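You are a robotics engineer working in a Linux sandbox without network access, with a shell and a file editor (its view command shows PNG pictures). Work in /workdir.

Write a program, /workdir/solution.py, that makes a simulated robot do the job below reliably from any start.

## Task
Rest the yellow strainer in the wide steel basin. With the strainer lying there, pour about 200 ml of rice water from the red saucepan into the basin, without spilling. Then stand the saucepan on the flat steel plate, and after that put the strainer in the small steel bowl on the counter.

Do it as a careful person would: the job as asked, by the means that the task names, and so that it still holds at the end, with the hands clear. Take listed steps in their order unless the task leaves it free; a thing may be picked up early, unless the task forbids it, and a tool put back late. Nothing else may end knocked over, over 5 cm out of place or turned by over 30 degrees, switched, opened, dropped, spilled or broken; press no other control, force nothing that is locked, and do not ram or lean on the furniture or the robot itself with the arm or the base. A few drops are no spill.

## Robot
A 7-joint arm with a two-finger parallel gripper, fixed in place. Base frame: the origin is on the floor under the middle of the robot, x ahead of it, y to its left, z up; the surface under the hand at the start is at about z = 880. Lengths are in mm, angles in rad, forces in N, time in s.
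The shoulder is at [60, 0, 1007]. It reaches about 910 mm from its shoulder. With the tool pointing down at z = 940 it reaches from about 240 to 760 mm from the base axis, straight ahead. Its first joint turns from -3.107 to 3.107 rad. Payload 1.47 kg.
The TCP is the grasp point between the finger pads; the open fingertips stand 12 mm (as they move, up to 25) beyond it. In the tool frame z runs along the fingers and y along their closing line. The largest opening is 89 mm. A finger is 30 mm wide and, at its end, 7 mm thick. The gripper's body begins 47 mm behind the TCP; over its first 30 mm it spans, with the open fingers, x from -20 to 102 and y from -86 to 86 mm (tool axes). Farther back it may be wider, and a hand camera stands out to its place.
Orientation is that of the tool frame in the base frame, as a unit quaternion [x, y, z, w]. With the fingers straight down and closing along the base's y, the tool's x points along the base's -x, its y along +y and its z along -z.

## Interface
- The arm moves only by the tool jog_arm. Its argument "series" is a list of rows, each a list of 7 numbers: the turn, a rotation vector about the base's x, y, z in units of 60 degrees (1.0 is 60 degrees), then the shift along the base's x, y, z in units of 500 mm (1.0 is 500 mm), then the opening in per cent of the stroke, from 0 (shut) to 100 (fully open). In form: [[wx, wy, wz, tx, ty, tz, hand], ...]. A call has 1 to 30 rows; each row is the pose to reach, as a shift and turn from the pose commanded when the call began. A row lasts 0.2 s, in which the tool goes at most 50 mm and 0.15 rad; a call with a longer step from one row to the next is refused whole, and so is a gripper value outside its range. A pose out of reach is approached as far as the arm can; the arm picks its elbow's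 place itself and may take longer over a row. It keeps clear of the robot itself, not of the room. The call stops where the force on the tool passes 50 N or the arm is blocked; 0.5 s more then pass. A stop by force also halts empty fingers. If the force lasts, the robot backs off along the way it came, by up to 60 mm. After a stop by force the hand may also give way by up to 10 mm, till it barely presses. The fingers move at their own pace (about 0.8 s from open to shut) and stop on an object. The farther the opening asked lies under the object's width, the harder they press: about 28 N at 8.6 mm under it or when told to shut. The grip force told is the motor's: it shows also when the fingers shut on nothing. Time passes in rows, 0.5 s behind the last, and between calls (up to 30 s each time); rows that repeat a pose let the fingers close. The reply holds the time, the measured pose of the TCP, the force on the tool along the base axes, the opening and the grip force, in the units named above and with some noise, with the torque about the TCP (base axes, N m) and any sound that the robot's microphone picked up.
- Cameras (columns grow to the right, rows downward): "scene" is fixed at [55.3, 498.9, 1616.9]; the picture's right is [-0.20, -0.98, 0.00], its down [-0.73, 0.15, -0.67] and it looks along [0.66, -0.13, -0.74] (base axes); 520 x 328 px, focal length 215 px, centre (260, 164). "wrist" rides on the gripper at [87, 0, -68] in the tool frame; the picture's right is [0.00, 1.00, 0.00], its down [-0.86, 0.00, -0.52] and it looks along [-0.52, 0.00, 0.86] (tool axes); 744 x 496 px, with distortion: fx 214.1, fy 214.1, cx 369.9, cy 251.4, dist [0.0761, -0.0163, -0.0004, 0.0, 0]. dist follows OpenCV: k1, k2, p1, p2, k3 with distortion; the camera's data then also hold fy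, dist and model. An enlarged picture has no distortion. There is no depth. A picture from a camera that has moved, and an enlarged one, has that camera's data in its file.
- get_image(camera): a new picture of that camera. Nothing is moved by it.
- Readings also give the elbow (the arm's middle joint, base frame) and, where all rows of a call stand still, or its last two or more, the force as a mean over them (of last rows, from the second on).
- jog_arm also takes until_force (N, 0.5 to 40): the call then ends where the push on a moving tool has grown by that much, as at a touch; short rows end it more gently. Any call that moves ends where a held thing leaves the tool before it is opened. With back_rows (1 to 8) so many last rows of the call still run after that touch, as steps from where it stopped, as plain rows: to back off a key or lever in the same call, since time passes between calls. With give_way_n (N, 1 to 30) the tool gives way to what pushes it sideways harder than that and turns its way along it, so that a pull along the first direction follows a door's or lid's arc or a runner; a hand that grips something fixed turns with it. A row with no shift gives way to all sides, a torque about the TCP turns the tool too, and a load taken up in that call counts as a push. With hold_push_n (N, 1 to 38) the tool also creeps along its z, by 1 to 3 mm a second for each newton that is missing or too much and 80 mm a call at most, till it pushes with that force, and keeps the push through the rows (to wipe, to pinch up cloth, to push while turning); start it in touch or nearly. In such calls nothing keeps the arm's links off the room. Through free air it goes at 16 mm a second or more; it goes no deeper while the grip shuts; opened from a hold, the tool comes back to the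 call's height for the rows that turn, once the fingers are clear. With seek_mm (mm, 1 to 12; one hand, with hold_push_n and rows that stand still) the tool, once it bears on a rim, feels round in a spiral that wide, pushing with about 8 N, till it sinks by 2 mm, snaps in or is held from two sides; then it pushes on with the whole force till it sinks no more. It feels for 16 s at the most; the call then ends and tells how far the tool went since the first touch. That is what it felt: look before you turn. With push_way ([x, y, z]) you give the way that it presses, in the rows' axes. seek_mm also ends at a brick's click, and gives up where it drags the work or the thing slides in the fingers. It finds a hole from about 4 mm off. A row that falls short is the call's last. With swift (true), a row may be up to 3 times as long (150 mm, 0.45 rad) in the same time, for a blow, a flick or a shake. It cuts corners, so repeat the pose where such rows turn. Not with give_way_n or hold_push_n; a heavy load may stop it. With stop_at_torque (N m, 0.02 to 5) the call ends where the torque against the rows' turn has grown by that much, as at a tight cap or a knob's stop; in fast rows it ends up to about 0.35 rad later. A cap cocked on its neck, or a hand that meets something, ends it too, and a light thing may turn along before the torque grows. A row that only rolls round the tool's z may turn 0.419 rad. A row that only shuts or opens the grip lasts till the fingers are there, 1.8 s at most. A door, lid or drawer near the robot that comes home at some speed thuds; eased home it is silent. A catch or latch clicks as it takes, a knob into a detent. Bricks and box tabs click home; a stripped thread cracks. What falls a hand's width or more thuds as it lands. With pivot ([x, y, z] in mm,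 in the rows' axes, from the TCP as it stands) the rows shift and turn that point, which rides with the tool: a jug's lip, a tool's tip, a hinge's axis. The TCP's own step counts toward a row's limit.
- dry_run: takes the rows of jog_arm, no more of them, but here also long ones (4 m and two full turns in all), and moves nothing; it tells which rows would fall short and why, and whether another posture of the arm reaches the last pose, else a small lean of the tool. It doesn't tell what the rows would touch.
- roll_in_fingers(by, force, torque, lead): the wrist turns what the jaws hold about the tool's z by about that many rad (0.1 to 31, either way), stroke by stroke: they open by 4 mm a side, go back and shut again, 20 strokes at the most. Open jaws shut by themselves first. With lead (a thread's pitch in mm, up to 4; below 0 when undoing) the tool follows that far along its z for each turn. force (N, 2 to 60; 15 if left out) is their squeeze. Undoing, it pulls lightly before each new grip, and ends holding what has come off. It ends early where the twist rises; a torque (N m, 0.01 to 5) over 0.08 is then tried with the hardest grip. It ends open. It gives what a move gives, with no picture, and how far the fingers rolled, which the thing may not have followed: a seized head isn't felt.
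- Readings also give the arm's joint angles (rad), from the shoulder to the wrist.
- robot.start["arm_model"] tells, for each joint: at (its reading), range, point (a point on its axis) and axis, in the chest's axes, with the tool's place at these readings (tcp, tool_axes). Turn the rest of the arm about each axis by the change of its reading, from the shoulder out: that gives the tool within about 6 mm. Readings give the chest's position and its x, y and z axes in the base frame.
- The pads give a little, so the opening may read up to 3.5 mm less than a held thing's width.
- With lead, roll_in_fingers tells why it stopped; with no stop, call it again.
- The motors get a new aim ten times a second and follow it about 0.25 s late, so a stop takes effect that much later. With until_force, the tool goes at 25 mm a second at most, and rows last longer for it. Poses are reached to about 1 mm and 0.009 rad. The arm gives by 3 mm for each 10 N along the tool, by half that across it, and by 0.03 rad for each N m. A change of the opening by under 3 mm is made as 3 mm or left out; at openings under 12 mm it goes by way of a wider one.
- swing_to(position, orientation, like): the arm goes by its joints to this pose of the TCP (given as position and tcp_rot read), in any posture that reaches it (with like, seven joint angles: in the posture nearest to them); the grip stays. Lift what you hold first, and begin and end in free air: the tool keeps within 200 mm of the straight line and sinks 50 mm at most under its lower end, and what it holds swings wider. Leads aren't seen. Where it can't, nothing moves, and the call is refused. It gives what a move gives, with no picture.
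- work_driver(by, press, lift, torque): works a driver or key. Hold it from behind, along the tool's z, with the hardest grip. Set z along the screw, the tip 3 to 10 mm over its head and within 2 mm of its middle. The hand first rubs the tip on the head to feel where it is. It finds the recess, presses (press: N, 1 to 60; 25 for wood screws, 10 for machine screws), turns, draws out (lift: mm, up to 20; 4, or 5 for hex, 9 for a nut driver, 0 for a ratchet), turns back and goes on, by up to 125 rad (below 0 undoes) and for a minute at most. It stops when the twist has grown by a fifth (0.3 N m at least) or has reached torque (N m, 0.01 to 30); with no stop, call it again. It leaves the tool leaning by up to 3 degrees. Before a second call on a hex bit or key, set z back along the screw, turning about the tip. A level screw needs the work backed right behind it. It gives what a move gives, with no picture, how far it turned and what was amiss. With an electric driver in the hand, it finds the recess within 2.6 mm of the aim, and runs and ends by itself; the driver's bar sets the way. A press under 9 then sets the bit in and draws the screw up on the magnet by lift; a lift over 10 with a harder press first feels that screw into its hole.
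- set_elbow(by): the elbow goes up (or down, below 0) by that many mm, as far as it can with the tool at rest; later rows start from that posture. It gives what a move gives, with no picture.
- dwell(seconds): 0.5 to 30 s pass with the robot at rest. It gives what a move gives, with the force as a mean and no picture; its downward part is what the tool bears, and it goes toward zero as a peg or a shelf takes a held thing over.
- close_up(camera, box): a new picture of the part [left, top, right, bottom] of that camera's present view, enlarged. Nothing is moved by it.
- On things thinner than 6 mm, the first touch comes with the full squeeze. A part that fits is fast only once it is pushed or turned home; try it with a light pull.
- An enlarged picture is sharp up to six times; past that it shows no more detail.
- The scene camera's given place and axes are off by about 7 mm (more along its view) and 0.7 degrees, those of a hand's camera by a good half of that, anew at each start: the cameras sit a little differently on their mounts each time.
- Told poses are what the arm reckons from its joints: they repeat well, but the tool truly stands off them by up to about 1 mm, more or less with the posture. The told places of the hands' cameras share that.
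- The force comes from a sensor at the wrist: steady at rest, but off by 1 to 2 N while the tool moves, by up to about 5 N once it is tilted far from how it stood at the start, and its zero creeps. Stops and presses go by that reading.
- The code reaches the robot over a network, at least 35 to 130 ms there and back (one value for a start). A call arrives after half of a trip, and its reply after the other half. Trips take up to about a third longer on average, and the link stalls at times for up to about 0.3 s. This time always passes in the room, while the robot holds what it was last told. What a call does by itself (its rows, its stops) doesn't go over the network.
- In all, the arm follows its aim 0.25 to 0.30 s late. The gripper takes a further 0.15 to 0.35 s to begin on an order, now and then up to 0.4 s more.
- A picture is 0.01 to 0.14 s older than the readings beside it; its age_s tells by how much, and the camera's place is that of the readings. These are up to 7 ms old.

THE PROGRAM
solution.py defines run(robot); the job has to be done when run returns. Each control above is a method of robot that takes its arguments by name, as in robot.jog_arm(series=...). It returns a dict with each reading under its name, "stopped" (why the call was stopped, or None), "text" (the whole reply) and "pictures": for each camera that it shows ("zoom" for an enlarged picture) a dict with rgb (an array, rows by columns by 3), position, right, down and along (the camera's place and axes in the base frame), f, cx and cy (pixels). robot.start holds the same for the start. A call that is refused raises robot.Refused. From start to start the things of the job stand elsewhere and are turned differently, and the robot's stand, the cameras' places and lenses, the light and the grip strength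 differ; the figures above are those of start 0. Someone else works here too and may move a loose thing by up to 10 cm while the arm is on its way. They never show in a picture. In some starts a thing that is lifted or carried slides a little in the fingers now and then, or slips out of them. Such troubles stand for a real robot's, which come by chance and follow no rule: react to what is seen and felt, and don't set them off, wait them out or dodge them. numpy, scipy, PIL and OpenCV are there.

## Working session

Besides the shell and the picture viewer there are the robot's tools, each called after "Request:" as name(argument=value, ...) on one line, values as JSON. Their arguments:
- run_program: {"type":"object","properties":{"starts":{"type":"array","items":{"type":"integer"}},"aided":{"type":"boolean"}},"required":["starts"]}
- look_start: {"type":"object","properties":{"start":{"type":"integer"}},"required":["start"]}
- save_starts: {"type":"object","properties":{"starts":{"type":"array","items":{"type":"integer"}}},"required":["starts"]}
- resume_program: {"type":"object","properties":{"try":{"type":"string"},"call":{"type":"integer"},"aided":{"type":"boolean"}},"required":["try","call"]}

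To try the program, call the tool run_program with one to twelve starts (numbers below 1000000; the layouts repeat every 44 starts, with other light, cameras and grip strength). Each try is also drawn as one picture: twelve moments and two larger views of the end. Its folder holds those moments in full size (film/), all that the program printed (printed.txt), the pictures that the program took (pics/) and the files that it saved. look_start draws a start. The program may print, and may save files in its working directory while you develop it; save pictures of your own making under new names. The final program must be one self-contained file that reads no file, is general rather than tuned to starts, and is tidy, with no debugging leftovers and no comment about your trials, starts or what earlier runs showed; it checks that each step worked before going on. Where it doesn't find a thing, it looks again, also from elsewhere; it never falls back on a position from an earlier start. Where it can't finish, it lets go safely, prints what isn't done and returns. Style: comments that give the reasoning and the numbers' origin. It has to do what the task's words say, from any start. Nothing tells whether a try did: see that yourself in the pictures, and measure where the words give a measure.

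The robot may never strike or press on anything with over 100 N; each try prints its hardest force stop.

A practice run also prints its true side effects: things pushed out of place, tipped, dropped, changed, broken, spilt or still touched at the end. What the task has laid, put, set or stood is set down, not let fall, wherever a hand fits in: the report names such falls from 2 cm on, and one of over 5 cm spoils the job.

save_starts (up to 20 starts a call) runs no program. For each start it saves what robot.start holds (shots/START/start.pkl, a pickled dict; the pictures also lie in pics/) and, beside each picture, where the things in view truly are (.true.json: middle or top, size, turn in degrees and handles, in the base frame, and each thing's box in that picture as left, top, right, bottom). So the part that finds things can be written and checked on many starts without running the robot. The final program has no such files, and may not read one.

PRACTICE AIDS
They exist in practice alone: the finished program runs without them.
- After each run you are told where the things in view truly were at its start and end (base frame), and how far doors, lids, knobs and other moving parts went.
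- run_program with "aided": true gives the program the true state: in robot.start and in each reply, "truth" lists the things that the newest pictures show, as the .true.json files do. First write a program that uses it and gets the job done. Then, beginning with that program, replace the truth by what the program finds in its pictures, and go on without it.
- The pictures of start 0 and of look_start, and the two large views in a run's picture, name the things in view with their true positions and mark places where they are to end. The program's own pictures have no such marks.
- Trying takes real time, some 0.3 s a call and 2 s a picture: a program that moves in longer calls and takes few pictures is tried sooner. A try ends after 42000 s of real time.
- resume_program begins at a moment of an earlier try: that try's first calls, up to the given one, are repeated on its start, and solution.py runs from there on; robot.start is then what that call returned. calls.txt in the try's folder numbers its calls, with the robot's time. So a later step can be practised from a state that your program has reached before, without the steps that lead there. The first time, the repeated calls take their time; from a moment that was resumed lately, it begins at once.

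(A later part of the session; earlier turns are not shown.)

View /workdir/dev/m_scene0.png

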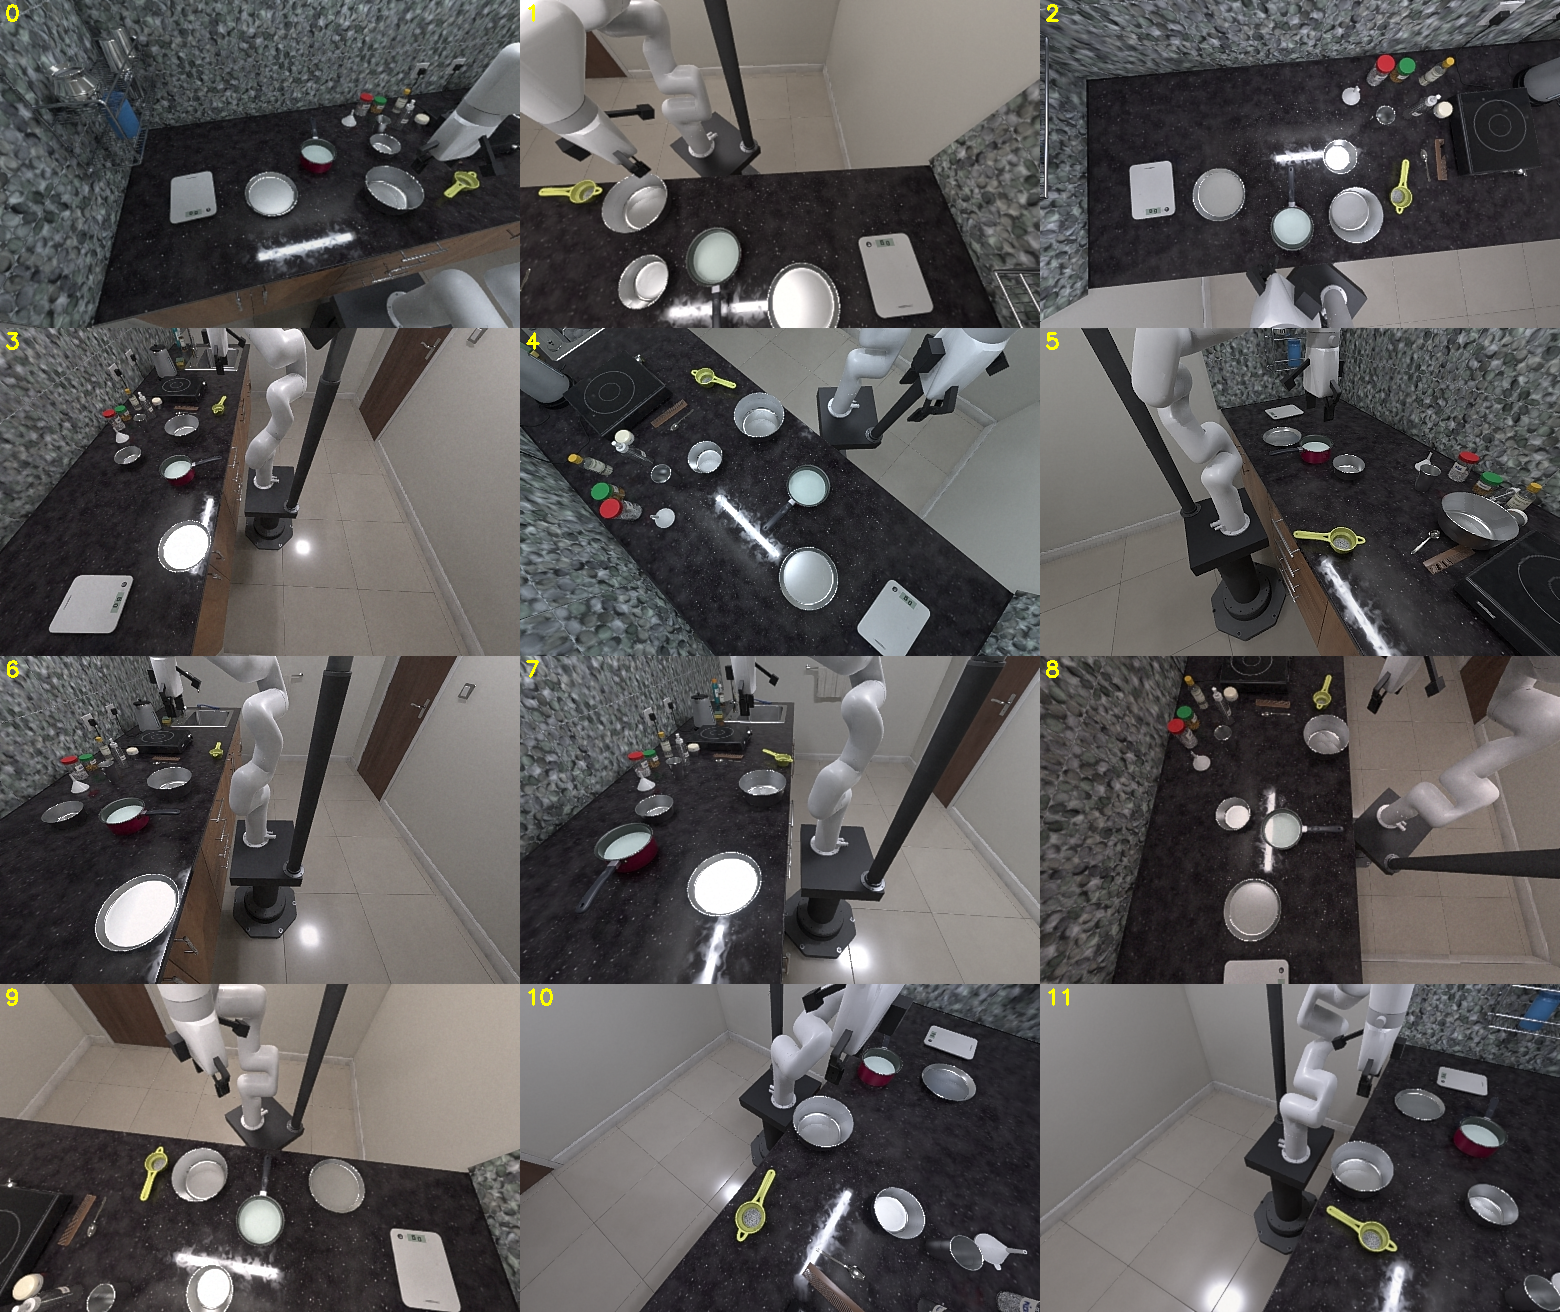

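View /workdir/dev/m_wrist0.png

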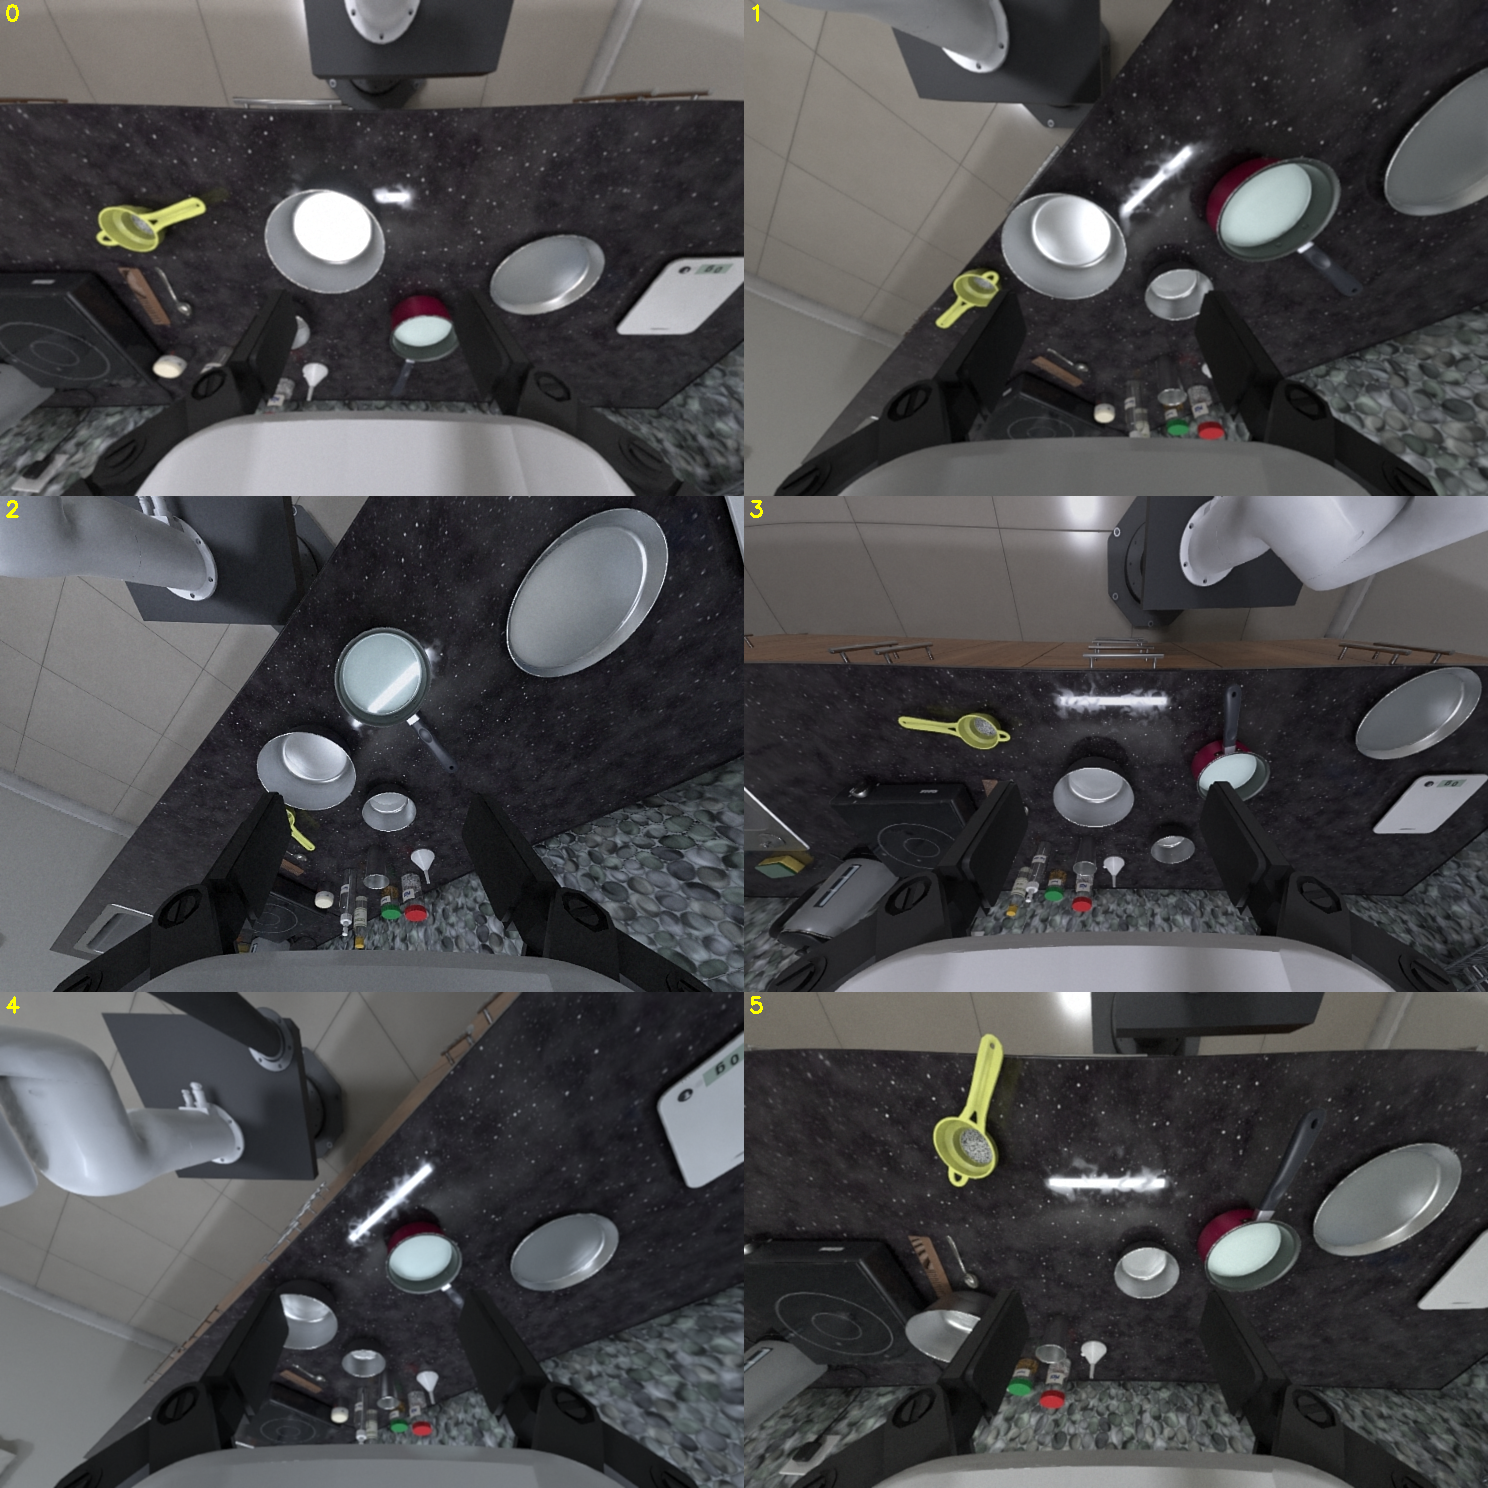

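```bash
cd /workdir; cat > dev/lib0.py <<'E'
import numpy as np, pickle, time, cv2
from scipy.spatial.transform import Rotation as Rot
def Rz(a): return Rot.from_rotvec([0,0,a]).as_matrix()
DOWN=np.diag([-1.,1.,-1.])
def tool(yaw,tilt=0.):
    # yaw: heading of -x tool; tilt>0: fingers lean toward heading
    return Rz(yaw)@Rot.from_rotvec([0,-tilt,0]).as_matrix()@DOWN
class Arm:
    def __init__(s,robot):
        s.r=robot; s.last=robot.start; s.hand=100.; s.n=0
        s.p=np.array(s.last['position']); s.R=Rot.from_quat(s.last['tcp_rot']).as_matrix()
    def meas(s):
        return np.array(s.last['position']),Rot.from_quat(s.last['tcp_rot']).as_matrix()
    def rows(s,poses):
        return [list(map(float,np.r_[Rot.from_matrix(R@s.R.T).as_rotvec()/(np.pi/3),(p-s.p)/500,s.hand])) for p,R in poses]
    def path(s,poses,**kw):
        for i in range(0,len(poses),30):
            ch=poses[i:i+30]
            s.last=s.r.jog_arm(series=s.rows(ch),**kw)
            if s.last['stopped']:
                print('STOP',s.last['stopped']); s.p,s.R=s.meas(); return s.last
            s.p,s.R=np.array(ch[-1][0],float),ch[-1][1]
        return s.last
    def go(s,p,R=None,v=40,w=0.12,**kw):
        R=s.R if R is None else R; p=np.array(p,float)
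        rv=Rot.from_matrix(R@s.R.T).as_rotvec()
        n=max(1,int(np.ceil(max(np.linalg.norm(p-s.p)/v,np.linalg.norm(rv)/w))))
        return s.path([(s.p+(p-s.p)*k/n,Rot.from_rotvec(rv*k/n).as_matrix()@s.R) for k in range(1,n+1)],**kw)
    def grip(s,h,n=1):
        s.hand=h; return s.path([(s.p,s.R)]*n)
    def snap(s,name,cam='wrist',box=None):
        o=s.r.get_image(camera=cam) if box is None else s.r.close_up(camera=cam,box=box)
        pickle.dump(o,open(name+'.pkl','wb')); return o
def truth(o,name):
    for t in o['truth']:
        if t['name']==name: return t
E
cat dev/lib0.py > solution.py; cat >> solution.py <<'E'
def run(robot):
    print(robot.start['truth']); print([m for m in dir(robot) if not m.startswith('_')])
    a=Arm(robot)
    o=a.go([330,-380,1120],tool(0,-0.3)); print(o['text'], o.keys(), o['pictures'].keys())
    o=a.snap('a1'); print(o['text'])
    o=a.snap('a2',box=[272,150,472,350]); print(o['text'],{k:v for k,v in o['pictures']['zoom'].items() if k!='rgb'},o['pictures']['zoom']['rgb'].shape)
    o=robot.dry_run(series=[[0,0,0,1.2,0,0,100]]); print(o)
    o=robot.dry_run(series=[[0,0,0,.2,0,0,100],[0,0,1,.2,.2,0,100]]); print(o)
    for i in range(3):
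        o=robot.dwell(seconds=2); print(o['text'])
    o=a.go([660,80,1130],tool(0,-0.2)); print(o['text'])
    a.snap('a3')
    a.snap('a4',cam='scene',box=[280,105,366,191])
    a.snap('a5',cam='scene',box=[420,140,506,226])
    a.snap('a6',cam='scene',box=[350,130,436,216])
E
```

```text
(no output)
```

Request:
run_program(starts=[0], aided=true)

```text
start 0: the program ran to its end; ended at 15 s after 13 calls; force stops 0; side effects: none; picture: runs/003_start0/film.png
truly, at the start (base frame, mm): strainer middle [392.0, -404.0, 900.0], turned 110.0 degrees; steel basin middle [420.0, -96.0, 919.0], turned 165.0 degrees; saucepan middle [742.0, 85.0, 922.0], turned -15.0 degrees; steel plate middle [533.0, 353.0, 890.0], turned 82.0 degrees; steel bowl middle [664.0, -235.0, 906.0], turned -175.0 degrees
truly, at the end (base frame, mm): strainer middle [392.0, -404.0, 900.0], turned 110.0 degrees; steel basin middle [420.0, -96.0, 919.0], turned 165.0 degrees; saucepan middle [742.0, 85.0, 922.0], turned -15.0 degrees; steel plate middle [533.0, 353.0, 890.0], turned 82.0 degrees; steel bowl middle [664.0, -235.0, 906.0], turned -175.0 degrees; steel tumbler middle [785.0, -285.0, 928.0], turned -90.0 degrees
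truly, parts that move: top drawer unit drawer slides from 0 (shut) to 475 (open) mm: 0 at the start, 0 to 0 on the way, 0 at the end
, 'yaw': 82.0, 'tilt': 0, 'foot_top_z': [880.0, 899.0]}, {'name': 'steel bowl', 'centre': [664.0, -235.0, 906.0], 'size': [132.0, 132.0, 53.0], 'yaw': -175.0, 'tilt': 0, 'foot_top_z': [880.0, 933.0]}, {'name': 'teaspoon', 'centre': [580.0, -475.0, 887.0], 'size': [140.0, 29.0, 14.0], 'yaw': 7.0, 'tilt': 0, 'foot_top_z': [880.0, 894.0], 'handles': [[561.0, -478.0, 887.0]]}, {'name': 'top drawer unit drawer', 'centre': [452.0, -175.0, 755.0], 'handles': [[207.0, -175.0, 773.0]], 'moves': 'slides', 'axis': [-1.0, 0.0, 0.0], 'now': 0.0, 'shut_open': [0.0, 475.0]}, {'name': 'comb', 'centre': [600.0, -545.0, 882.0], 'size': [175.0, 40.0, 4.0], 'yaw': -4.0, 'tilt': 0, 'foot_top_z': [880.0, 884.0]}], 'pictures': {}}
clock: 5.4
position: [328.3, -331.5, 1131.5]
tcp_rot: [0.0, 0.992, -0.001, -0.129]
ft_force: [1.1, -0.1, -0.1]
mean force: [1.07, -0.02, -0.17]
moment: [0.01, 0.17, -0.02]
grip_width: 88.9
grasp_force: 0.0
joint angles: [1.611, -1.321, -0.709, 1.389, -1.368, 2.705, -3.061]
elbow: [105.0, -272.9, 1117.9]
chest position: [-0.0, 0.1, 1007.1]
chest axes: [[1.0, 0.0, 0.0], [0.0, 1.0, 0.0], [0.0, 0.0, 1.0]]
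clock: 8.0
position: [328.4, -331.5, 1131.5]
tcp_rot: [0.0, 0.992, -0.001, -0.129]
ft_force: [1.1, 0.0, -0.2]
mean force: [1.08, -0.03, -0.17]
moment: [0.0, 0.17, -0.01]
grip_width: 88.9
grasp_force: 0.1
joint angles: [1.611, -1.321, -0.709, 1.389, -1.368, 2.705, -3.061]
elbow: [105.0, -272.9, 1117.9]
chest position: [-0.0, 0.1, 1007.1]
chest axes: [[1.0, 0.0, 0.0], [0.0, 1.0, 0.0], [0.0, 0.0, 1.0]]
clock: 10.5
position: [328.4, -331.5, 1131.5]
tcp_rot: [0.0, 0.992, -0.001, -0.129]
ft_force: [1.0, -0.1, -0.2]
mean force: [1.09, -0.04, -0.16]
moment: [0.01, 0.16, -0.01]
grip_width: 88.9
grasp_force: 0.1
joint angles: [1.611, -1.321, -0.709, 1.389, -1.368, 2.705, -3.061]
elbow: [105.0, -272.9, 1117.9]
chest position: [-0.0, 0.1, 1007.1]
chest axes: [[1.0, 0.0, 0.0], [0.0, 1.0, 0.0], [0.0, 0.0, 1.0]]
clock: 14.5
position: [607.8, 59.3, 1140.5]
tcp_rot: [0.0, 0.997, 0.001, -0.083]
ft_force: [0.8, 0.0, -0.1]
moment: [0.02, 0.12, 0.01]
grip_width: 88.9
grasp_force: 0.1
joint angles: [3.054, -0.906, -1.702, 0.302, -1.159, 2.321, -2.824]
elbow: [297.9, 30.8, 1182.3]
out of reach, approached as far as the arm can: row 13 (row 13: joint 1 at its end (1 is at the shoulder); short by 10.0 mm and 0.0 rad)
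joints allow a turn about the tool's z of: [5.934, -0.175]
chest position: [0.1, 0.1, 1007.1]
chest axes: [[1.0, 0.0, -0.0001], [0.0, 1.0, 0.0], [0.0001, 0.0, 1.0]]
```

```bash
cd /workdir; ls -R runs/003_start0 | head -60; cat runs/003_start0/calls.txt; grep -v "^\(chest\|elbow\|grasp_f\|grip_w\)" runs/003_start0/printed.txt | cut -c1-900 | head -70
```

```text
runs/003_start0:
a1.pkl
a2.pkl
a3.pkl
a4.pkl
a5.pkl
a6.pkl
calls.txt
film
film.png
pics
printed.txt
solution.py

runs/003_start0/film:
00_0s.png
01_0s.png
02_5s.png
03_5s.png
04_5s.png
05_5s.png
06_10s.png
07_10s.png
08_10s.png
09_10s.png
10_15s.png
11_15s.png

runs/003_start0/pics:
000_scene.json
000_scene.png
000_wrist.json
000_wrist.png
002_wrist.json
002_wrist.png
003_zoom.json
003_zoom.png
012_wrist.json
012_wrist.png
013_zoom.json
013_zoom.png
014_zoom.json
014_zoom.png
015_zoom.json
015_zoom.png
1 2.6 s jog_arm
2 2.6 s get_image
3 2.7 s close_up
4 2.8 s dry_run
5 2.8 s dry_run
6 5.4 s dwell
7 8.0 s dwell
8 10.5 s dwell
9 14.5 s jog_arm
10 14.6 s get_image
11 14.6 s close_up
12 14.7 s close_up
13 14.8 s close_up
[{'name': 'strainer', 'centre': [392.0, -404.0, 900.0], 'size': [218.0, 82.0, 40.0], 'yaw': 110.0, 'tilt': 0, 'foot_top_z': [880.0, 920.0], 'handles': [[371.0, -345.0, 918.0]]}, {'name': 'steel basin', 'centre': [420.0, -96.0, 919.0], 'size': [199.0, 199.0, 79.0], 'yaw': 165.0, 'tilt': 0, 'foot_top_z': [880.0, 959.0]}, {'name': 'saucepan', 'centre': [742.0, 85.0, 922.0], 'size': [313.0, 161.0, 84.0], 'yaw': -15.0, 'tilt': 0, 'foot_top_z': [880.0, 964.0], 'handles': [[827.0, 62.0, 953.0]]}, {'name': 'steel plate', 'centre': [533.0, 353.0, 890.0], 'size': [208.0, 208.0, 19.0], 'yaw': 82.0, 'tilt': 0, 'foot_top_z': [880.0, 899.0]}, {'name': 'steel bowl', 'centre': [664.0, -235.0, 906.0], 'size': [132.0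, 132.0, 53.0], 'yaw': -175.0, 'tilt': 0, 'foot_top_z': [880.0, 933.0]}]
['Refused', 'start']
clock: 2.6
position: [328.3, -331.9, 1131.0]
tcp_rot: [0.0, 0.992, 0.001, -0.129]
ft_force: [1.0, -0.2, -0.1]
moment: [0.02, 0.16, -0.02]
joint angles: [1.611, -1.323, -0.709, 1.388, -1.368, 2.705, -3.061]
out of reach, approached as far as the arm can: row 9 (row 9: joint 7 at its end (1 is at the shoulder); short by 12.0 mm and 0.017 rad)
joints allow a turn about the tool's z of: [6.283, 0.0]
taken
2.54 times; it has an f, cx and cy of its own {'position': array([ 261.6, -331.2, 1219.3]), 'right': array([-3.e-04,  1.e+00, -3.e-04]), 'down': array([9.594e-01, 4.000e-04, 2.820e-01]), 'along': array([ 2.820e-01, -2.000e-04, -9.594e-01]), 'f': 543.6, 'cx': 366.8, 'cy': 253.3, 'age_s': 0.037} (500, 744, 3)
{'stopped': None, 'text': "would fall short: row 1 (row 1: the arm would meet the robot's body; short by 595.0 mm and 0.0 rad; no clear posture reaches the last pose from here)", 'would fall short': "row 1 (row 1: the arm would meet the robot's body; short by 595.0 mm and 0.0 rad; no clear posture reaches the last pose from here)", 'truth': [{'name': 'strainer', 'centre': [392.0, -404.0, 900.0], 'size': [218.0, 82.0, 40.0], 'yaw': 110.0, 'tilt': 0, 'foot_top_z': [880.0, 920.0], 'handles': [[371.0, -345.0, 918.0]]}, {'name': 'steel basin', 'centre': [420.0, -96.0, 919.0], 'size': [199.0, 199.0, 79.0], 'yaw': 165.0, 'tilt': 0, 'foot_top_z': [880.0, 959.0]}, {'name': 'saucepan', 'centre': [742.0, 85.0, 922.0], 'size': [313.0, 161.0, 84.0], 'yaw': -15.0, 'tilt': 0, 'foot_top_z': [880.0, 964.0], 'handles': [[827.0, 62.0, 953.0]]}, {'name': 'steel plate', 'centre': [533.0, 353.0, 890.0], 'size
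{'stopped': None, 'text': "would fall short: row 1, 2 (row 1: the arm would meet the robot's body; short by 95.0 mm and 0.0 rad; another posture of the arm reaches the last pose)", 'would fall short': "row 1, 2 (row 1: the arm would meet the robot's body; short by 95.0 mm and 0.0 rad; another posture of the arm reaches the last pose)", 'truth': [{'name': 'strainer', 'centre': [392.0, -404.0, 900.0], 'size': [218.0, 82.0, 40.0], 'yaw': 110.0, 'tilt': 0, 'foot_top_z': [880.0, 920.0], 'handles': [[371.0, -345.0, 918.0]]}, {'name': 'steel basin', 'centre': [420.0, -96.0, 919.0], 'size': [199.0, 199.0, 79.0], 'yaw': 165.0, 'tilt': 0, 'foot_top_z': [880.0, 959.0]}, {'name': 'saucepan', 'centre': [742.0, 85.0, 922.0], 'size': [313.0, 161.0, 84.0], 'yaw': -15.0, 'tilt': 0, 'foot_top_z': [880.0, 964.0], 'handles': [[827.0, 62.0, 953.0]]}, {'name': 'steel plate', 'centre': [533.0, 353.0, 890.0], '
clock: 5.4
position: [328.3, -331.5, 1131.5]
tcp_rot: [0.0, 0.992, -0.001, -0.129]
ft_force: [1.1, -0.1, -0.1]
mean force: [1.07, -0.02, -0.17]
moment: [0.01, 0.17, -0.02]
joint angles: [1.611, -1.321, -0.709, 1.389, -1.368, 2.705, -3.061]
clock: 8.0
position: [328.4, -331.5, 1131.5]
tcp_rot: [0.0, 0.992, -0.001, -0.129]
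ft_force: [1.1, 0.0, -0.2]
mean force: [1.08, -0.03, -0.17]
moment: [0.0, 0.17, -0.01]
joint angles: [1.611, -1.321, -0.709, 1.389, -1.368, 2.705, -3.061]
clock: 10.5
position: [328.4, -331.5, 1131.5]
tcp_rot: [0.0, 0.992, -0.001, -0.129]
ft_force: [1.0, -0.1, -0.2]
mean force: [1.09, -0.04, -0.16]
moment: [0.01, 0.16, -0.01]
joint angles: [1.611, -1.321, -0.709, 1.389, -1.368, 2.705, -3.061]
clock: 14.5
position: [607.8, 59.3, 1140.5]
tcp_rot: [0.0, 0.997, 0.001, -0.083]
ft_force: [0.8, 0.0, -0.1]
moment: [0.02, 0.12, 0.01]
joint angles: [3.054, -0.906, -1.702, 0.302, -1.159, 2.321, -2.824]
out of reach, approached as far as the arm can: row 13 (row 13: joint 1 at its end (1 is at the shoulder); short by 10.0 mm and 0.0 rad)
joints allow a turn about the tool's z of: [5.934, -0.175]
```

View /workdir/runs/003_start0/film.png

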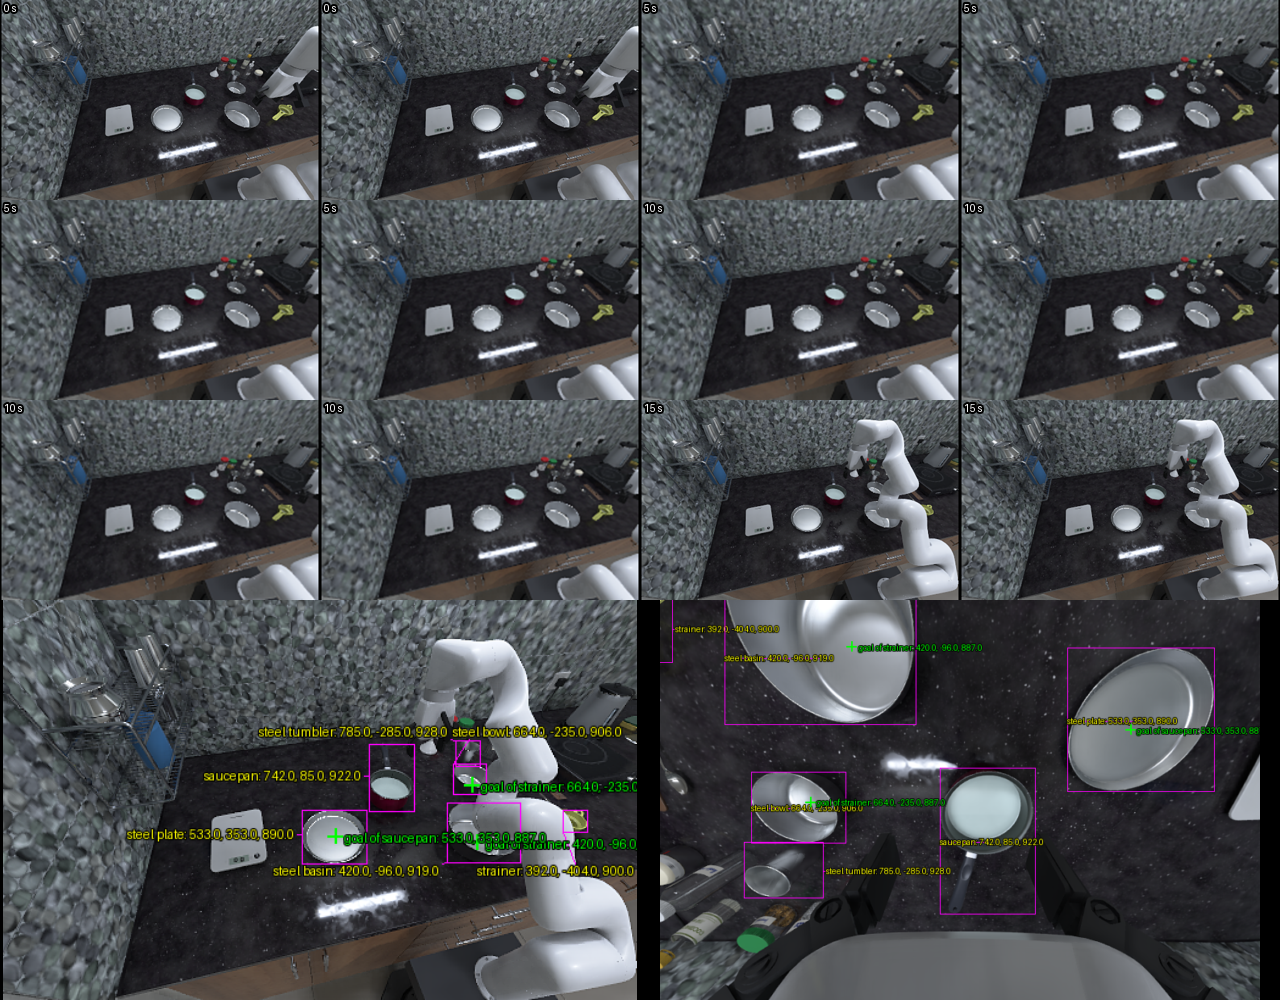

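```bash
cd /workdir/runs/003_start0/pics; python3 -c "
import cv2,numpy as np
ims=[cv2.imread(f) for f in ['002_wrist.png','012_wrist.png','013_zoom.png','014_zoom.png']]
print([i.shape for i in ims])
ims=[cv2.copyMakeBorder(i,0,max(0,500-i.shape[0]),0,max(0,744-i.shape[1]),0)[:500,:744] for i in ims]
cv2.imwrite('/workdir/dev/v.png',np.vstack([np.hstack(ims[:2]),np.hstack(ims[2:])]))"
```

```text
[(496, 744, 3), (496, 744, 3), (328, 520, 3), (328, 520, 3)]
```

View /workdir/dev/v.png

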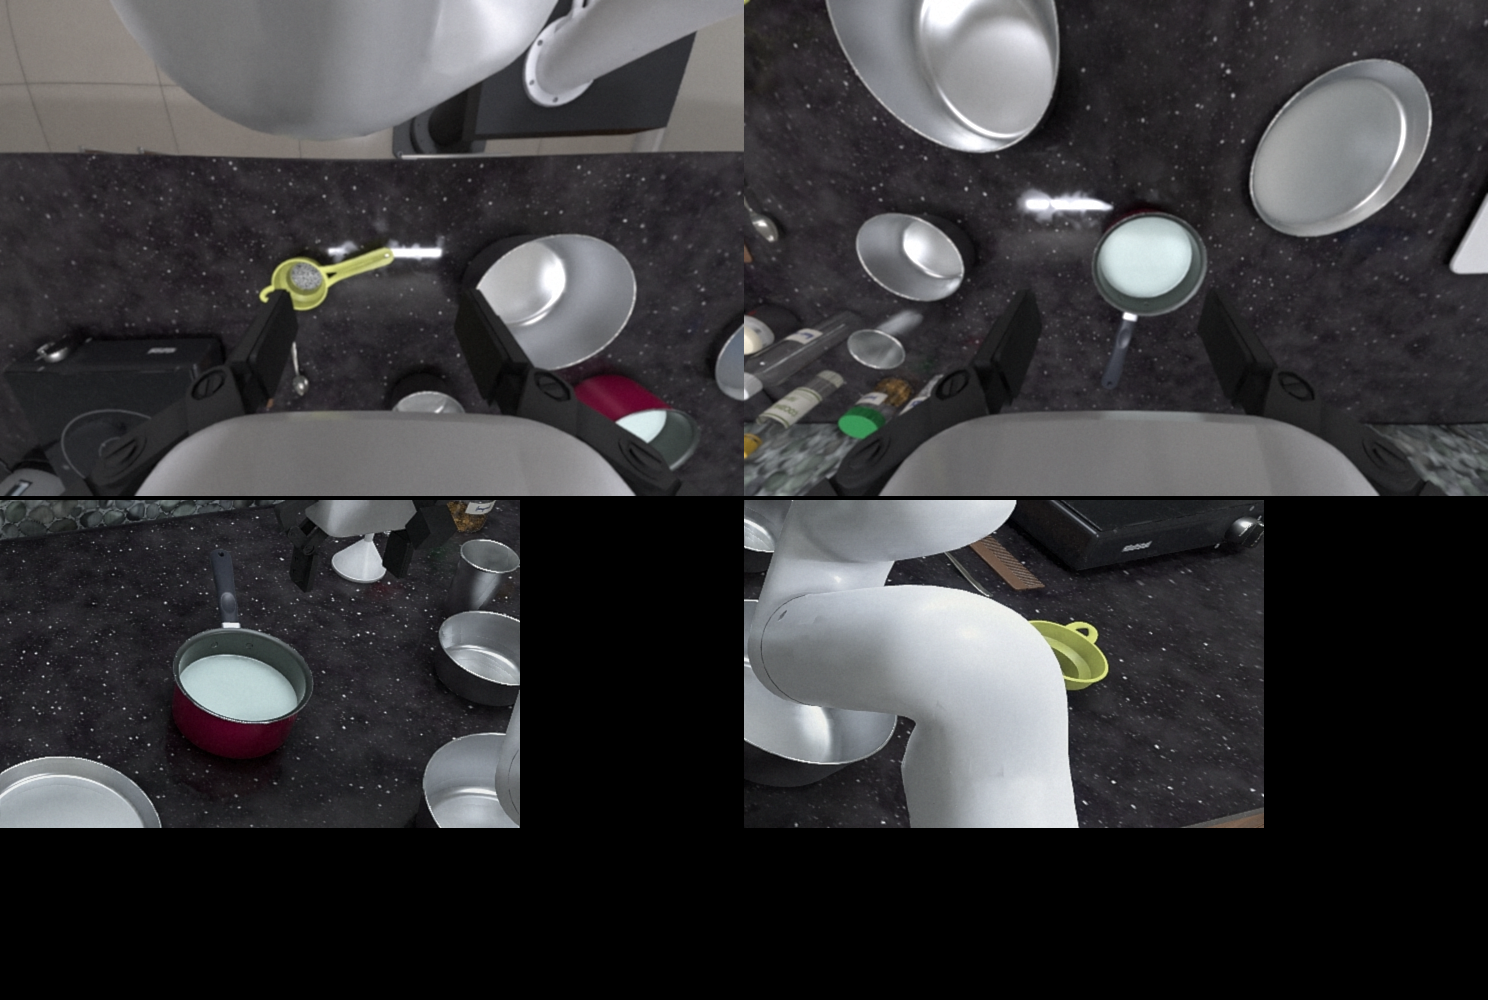

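```bash
cd /workdir; cat > dev/kin.py <<'E'
import numpy as np,pickle
from scipy.spatial.transform import Rotation as Rot
def rot(a,t):
    K=np.array([[0,-a[2],a[1]],[a[2],0,-a[0]],[-a[1],a[0],0]]);return np.eye(3)+np.sin(t)*K+(1-np.cos(t))*K@K
class Kin:
    def __init__(s,st):
        m=st['arm_model']; s.at=np.array(m['at']); s.lim=np.array(m['range'])
        C=np.array(st['chest axes']).T; c=np.array(st['chest position'])
        s.pt=np.array(m['point'])@C.T+c; s.ax=np.array(m['axis'])@C.T; s.ax/=np.linalg.norm(s.ax,axis=1)[:,None]
        s.tcp=C@np.array(m['tcp'])+c; s.R0=Rot.from_matrix(C@np.array(m['tool_axes']).T).as_matrix()
    def fk(s,q):
        R=np.eye(3);t=np.zeros(3);P=[];A=[]
        for i in range(7):
            P.append(R@s.pt[i]+t);A.append(R@s.ax[i])
            Ri=rot(s.ax[i],q[i]-s.at[i]); t=t+R@(s.pt[i]-Ri@s.pt[i]); R=R@Ri
        return R@s.tcp+t,R@s.R0,np.array(P),np.array(A)
    def step(s,q,p,R,L=300.,it=20):
        q=np.array(q,float)
        for _ in range(it):
            pp,RR,P,A=s.fk(q)
            e=np.r_[(p-pp)/L,Rot.from_matrix(R@RR.T).as_rotvec()]
            if np.linalg.norm(e)<1e-4:break
            J=np.vstack([np.cross(A,pp-P).T/L,A.T])
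            q+=J.T@np.linalg.solve(J@J.T+1e-4*np.eye(6),e)
        return q
if __name__=='__main__':
    np.set_printoptions(precision=3,suppress=True,linewidth=150)
    st=pickle.load(open('shots/0/start.pkl','rb'));k=Kin(st)
    for x in k.fk(np.zeros(7)):print(x)
    import sys;sys.path.insert(0,'dev')
    from lib0 import tool
    q=k.at.copy();p0,R0,_,_=k.fk(q)
    p1=np.array([328.3,-331.5,1131.5]);R1=Rot.from_quat([0,.992,0,-.129]).as_matrix()
    rv=Rot.from_matrix(R1@R0.T).as_rotvec()
    for u in np.linspace(0,1,40): q=k.step(q,p0+(p1-p0)*u,Rot.from_rotvec(rv*u).as_matrix()@R0)
    print(q,'true [1.611, -1.321, -0.709, 1.389, -1.368, 2.705, -3.061]')
    print(k.fk([1.611, -1.321, -0.709, 1.389, -1.368, 2.705, -3.061])[0],k.fk([3.054, -0.906, -1.702, 0.302, -1.159, 2.321, -2.824])[0])
    for s in range(32):
        st=pickle.load(open(f'shots/{s}/start.pkl','rb'));print(s,np.array(st['joint angles']),st['elbow'], st['arm_model']['range']==pickle.load(open('shots/0/start.pkl','rb'))['arm_model']['range'])
E
python3 dev/kin.py
```

```text
[ -40.947    0.157 1889.341]
[[-1. -0.  0.]
 [ 0. -1.  0.]
 [ 0.  0.  1.]]
[[  60.       0.088 1007.1  ]
 [  60.       0.088 1007.1  ]
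 [  59.976    0.131 1300.128]
 [ 112.539    0.124 1300.054]
 [  35.089    0.161 1642.529]
 [  35.089    0.161 1642.529]
 [ -40.914    0.169 1739.541]]
[[ 0.  0.  1.]
 [ 0.  1.  0.]
 [ 0.  0.  1.]
 [ 0.  1. -0.]
 [ 0.  0.  1.]
 [ 0.  1. -0.]
 [ 0.  0.  1.]]
[ 1.434 -1.152 -0.917  1.414 -1.163  2.488 -3.151] true [1.611, -1.321, -0.709, 1.389, -1.368, 2.705, -3.061]
[ 328.049 -331.434 1131.747] [ 608.087   58.862 1140.212]
0 [ 1.433 -0.963 -0.557  1.81  -0.543  2.143 -2.363] [57.9, -217.0, 1211.0] True
1 [ 0.829 -0.431  0.012  1.784  0.005  1.789 -2.3  ] [8.8, -55.1, 1295.1] True
2 [ 1.152 -0.012 -0.009  1.204  0.     1.951 -1.998] [80.1, 45.0, 1301.1] True
3 [-0.569 -0.387 -0.14   1.438 -0.061  2.086  2.412] [2.9, 28.0, 1297.9] True
4 [ 1.449 -0.15   0.017  1.318  0.003  1.972 -1.672] [60.0, 8.1, 1305.0] True
5 [-0.681 -0.347  0.19   1.627  0.068  1.857  2.66 ] [26.1, 40.1, 1299.9] True
6 [-0.665 -0.267  0.117  1.447  0.033  1.958  2.601] [43.1, 20.9, 1303.0] True
7 [-0.716 -0.241  0.199  1.459  0.051  1.918  2.637] [52.1, 21.1, 1304.0] True
8 [ 1.4   -0.7   -0.668  1.644 -0.464  2.033 -2.506] [64.8, -161.1, 1258.0] True
9 [ 0.911 -0.374 -0.15   1.384 -0.065  2.126 -2.403] [30.0, -50.9, 1298.8] True
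10 [-2.112 -0.843  0.709  1.709  0.585  2.061  1.848] [188.1, 147.0, 1232.0] True
11 [-1.632 -0.791  0.548  1.656  0.457  2.145  2.176] [98.2, 174.9, 1244.9] True
12 [ 1.456 -0.367  0.005  1.552  0.002  1.955 -1.682] [52.8, -55.9, 1298.9] True
13 [ 1.18  -0.6   -0.38   1.702 -0.234  1.997 -2.379] [30.1, -123.1, 1276.0] True
14 [ 1.218 -0.853 -0.525  1.887 -0.428  2.004 -2.478] [19.0, -188.0, 1233.8] True
15 [ 1.496 -0.326  0.012  1.47   0.003  1.997 -1.634] [55.8, -44.0, 1301.0] True
16 [ 1.632 -0.243  0.01   1.487  0.003  1.897 -1.497] [60.8, -20.0, 1304.1] True
17 [ 1.258 -0.719 -0.497  1.712 -0.365  2.059 -2.447] [35.0, -159.1, 1258.0] True
18 [ 1.176 -0.648 -0.393  1.784 -0.251  1.957 -2.379] [26.1, -135.0, 1270.0] True
19 [ 0.688 -0.103  0.012  1.408  0.002  1.834 -2.442] [77.0, 14.9, 1304.1] True
20 [ 1.33  -0.105  0.007  1.504  0.     1.742 -1.805] [65.0, 21.0, 1303.9] True
21 [ 1.098 -0.403 -0.496  1.602 -0.197  1.894 -2.571] [49.0, -76.0, 1295.0] True
22 [ 1.51  -0.579 -0.696  1.669 -0.382  1.915 -2.377] [86.0, -128.9, 1274.1] True
23 [ 1.328 -0.658 -0.728  1.566 -0.475  2.051 -2.66 ] [58.0, -152.1, 1262.9] True
24 [ 1.004 -0.309 -0.3    1.56  -0.096  1.874 -2.452] [51.0, -42.9, 1301.1] True
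25 [ 1.662 -0.34   0.002  1.546  0.     1.934 -1.477] [64.0, -48.0, 1301.0] True
26 [-0.639 -0.403  0.005  1.459  0.003  2.084  2.508] [7.0, 40.1, 1297.0] True
27 [ 0.469 -0.026  0.019  1.211  0.     1.957 -2.653] [99.9, 21.1, 1301.1] True
28 [ 1.735 -0.915 -0.504  1.363 -0.703  2.506 -2.328] [117.9, -197.0, 1221.9] True
29 [ 0.963 -0.119  0.127  1.211  0.017  2.049 -2.044] [63.9, 18.2, 1304.0] True
30 [ 1.25  -0.742 -0.51   1.719 -0.382  2.065 -2.471] [32.0, -164.2, 1254.0] True
31 [ 0.965 -0.333  0.005  1.525  0.     1.948 -2.175] [32.9, -37.9, 1301.0] True
```

```bash
cd /workdir; python3 - <<'E'
s=open('dev/lib0.py').read()
k=open('dev/kin.py').read().split("if __name__")[0]
s=s.replace("""DOWN=np.diag([-1.,1.,-1.])""","DOWN=np.diag([1.,-1.,-1.])").replace("heading of -x tool","heading of +x tool")
s=s.replace("s.r=robot;","s.r=robot; s.k=Kin(robot.start) if 'arm_model' in robot.start else Kin(pickle.load(open('/workdir/shots/0/start.pkl','rb')));")
s=s.replace("    def grip(","""    def swing(s,p,R):
        az=np.arctan2(p[1],p[0]-60); hd=np.arctan2(R[0,1],-R[1,1])
        q=np.array([az,0,0,1.3,0,1.8,(az-hd+np.pi)%(2*np.pi)-np.pi])
        p0,R0,_,_=s.k.fk(q); rv=Rot.from_matrix(R@R0.T).as_rotvec(); p=np.array(p,float)
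        for u in np.linspace(0,1,15): q=s.k.step(q,p0+(p-p0)*u,Rot.from_rotvec(rv*u).as_matrix()@R0)
        s.last=s.r.swing_to(position=p.tolist(),orientation=Rot.from_matrix(R).as_quat().tolist(),like=q.tolist())
        print('swing',np.round(q,2),s.last['joint angles'],s.last['stopped'],s.last['clock'],s.last['position'])
        s.p,s.R=p,R
    def show(s,tag,o=None):
        o=o or s.last
        print(tag,*[f"{k[:5]}={o[k]}" for k in ['clock','position','tcp_rot','mean force' if 'mean force' in o else 'ft_force','moment','grip_width','grasp_force','stopped'] if k in o],[l for l in o['text'].split('\\n') if l.split(':')[0] not in ('clock','position','tcp_rot','ft_force','mean force','moment','grip_width','grasp_force','joint angles','elbow','chest position','chest axes')])
    def dwell(s,t=1,tag=''):
        s.last=s.r.dwell(seconds=t); s.show(tag); return s.last
    def grip(""")
open('dev/lib0.py','w').write(k+s)
E
cat dev/lib0.py > solution.py; cat >> solution.py <<'E'
def run(robot):
    a=Arm(robot)
    def camat(c,head,tilt):
        R=tool(head,tilt); return np.array(c)-R@np.array([87,0,-68.]),R
    a.swing(*camat([480,45,1300],0,0.54)); a.snap('top0'); a.snap('top0z',box=[252,150,492,310])
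    a.go(*camat([340,-520,1200],-1.0,0.54)); a.snap('str0'); a.snap('str0z',box=[222,130,522,330])
    a.go(*camat([480,-470,1130],-1.0,0.2)); a.snap('str1'); 
    a.go(*camat([390,-223,1300],-.5,0.54)); a.snap('bas0'); 
    a.go(*camat([470,370,1200],1.2,0.));
    a.go(*camat([470,370,1060],1.6,-.3)); a.snap('side0'); a.snap('side0z',box=[222,130,522,330])
    a.go(*camat([470,370,1200],1.2,0.));
    a.snap('sc1',cam='scene',box=[0,0,520,328])
E
```

```text
(no output)
```

Request:
run_program(starts=[17])

```text
start 17: the program ran to its end; ended at 21 s after 16 calls; force stops 0; side effects: none; picture: runs/004_start17/film.png
truly, at the start (base frame, mm): strainer middle [291.0, -550.0, 900.0], turned -68.0 degrees; steel basin middle [387.0, -223.0, 919.0], turned 4.0 degrees; saucepan middle [517.0, 50.0, 922.0], turned 10.0 degrees; steel plate middle [352.0, 385.0, 890.0], turned -1.0 degrees; steel bowl middle [837.0, -49.0, 906.0], turned 138.0 degrees
truly, at the end (base frame, mm): strainer middle [291.0, -550.0, 900.0], turned -68.0 degrees; steel basin middle [387.0, -223.0, 919.0], turned 4.0 degrees; saucepan middle [517.0, 50.0, 922.0], turned 10.0 degrees; steel plate middle [352.0, 385.0, 890.0], turned -1.0 degrees; steel bowl middle [837.0, -49.0, 906.0], turned 138.0 degrees; kitchen scale middle [590.0, 615.0, 889.0], turned -88.0 degrees
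truly, parts that move: top drawer unit drawer slides from 0 (shut) to 475 (open) mm: 0 at the start, 0 to 0 on the way, 0 at the end; dial turns from 0 (shut) to 355 (open) degrees: 0 at the start, 0 to 0 on the way, 0 at the end
swing [ 0.12 -0.68  0.03  2.18 -0.06  1.11  0.16] [0.112, -0.681, 0.033, 2.176, -0.063, 1.114, 0.157] None 3.7 [440.1, 45.0, 1196.8]
```

```bash
cd /workdir; cat > dev/view.py <<'E'
import sys,pickle,cv2,numpy as np
def load(f):
    if f.endswith('.pkl'):
        o=pickle.load(open(f,'rb')); p=list(o['pictures'].values())[0]; return p['rgb'][:,:,::-1].copy()
    return cv2.imread(f)
def tile(ims,out='/workdir/dev/v.png',cols=2,w=744,h=500):
    r=[]
    for i in ims:
        sc=min(w/i.shape[1],h/i.shape[0]); 
        if sc<0.99: i=cv2.resize(i,None,fx=sc,fy=sc,interpolation=cv2.INTER_AREA)
        r.append(cv2.copyMakeBorder(i,0,max(0,h-i.shape[0]),0,max(0,w-i.shape[1]),0)[:h,:w])
    while len(r)%cols:r.append(r[0]*0)
    cv2.imwrite(out,np.vstack([np.hstack(r[i:i+cols]) for i in range(0,len(r),cols)]))
if __name__=='__main__':
    tile([load(f) for f in sys.argv[1:]])
E
cd runs/004_start17; python3 ../../dev/view.py top0z.pkl str0z.pkl str1.pkl bas0.pkl side0.pkl side0z.pkl
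```

```text
(no output)
```

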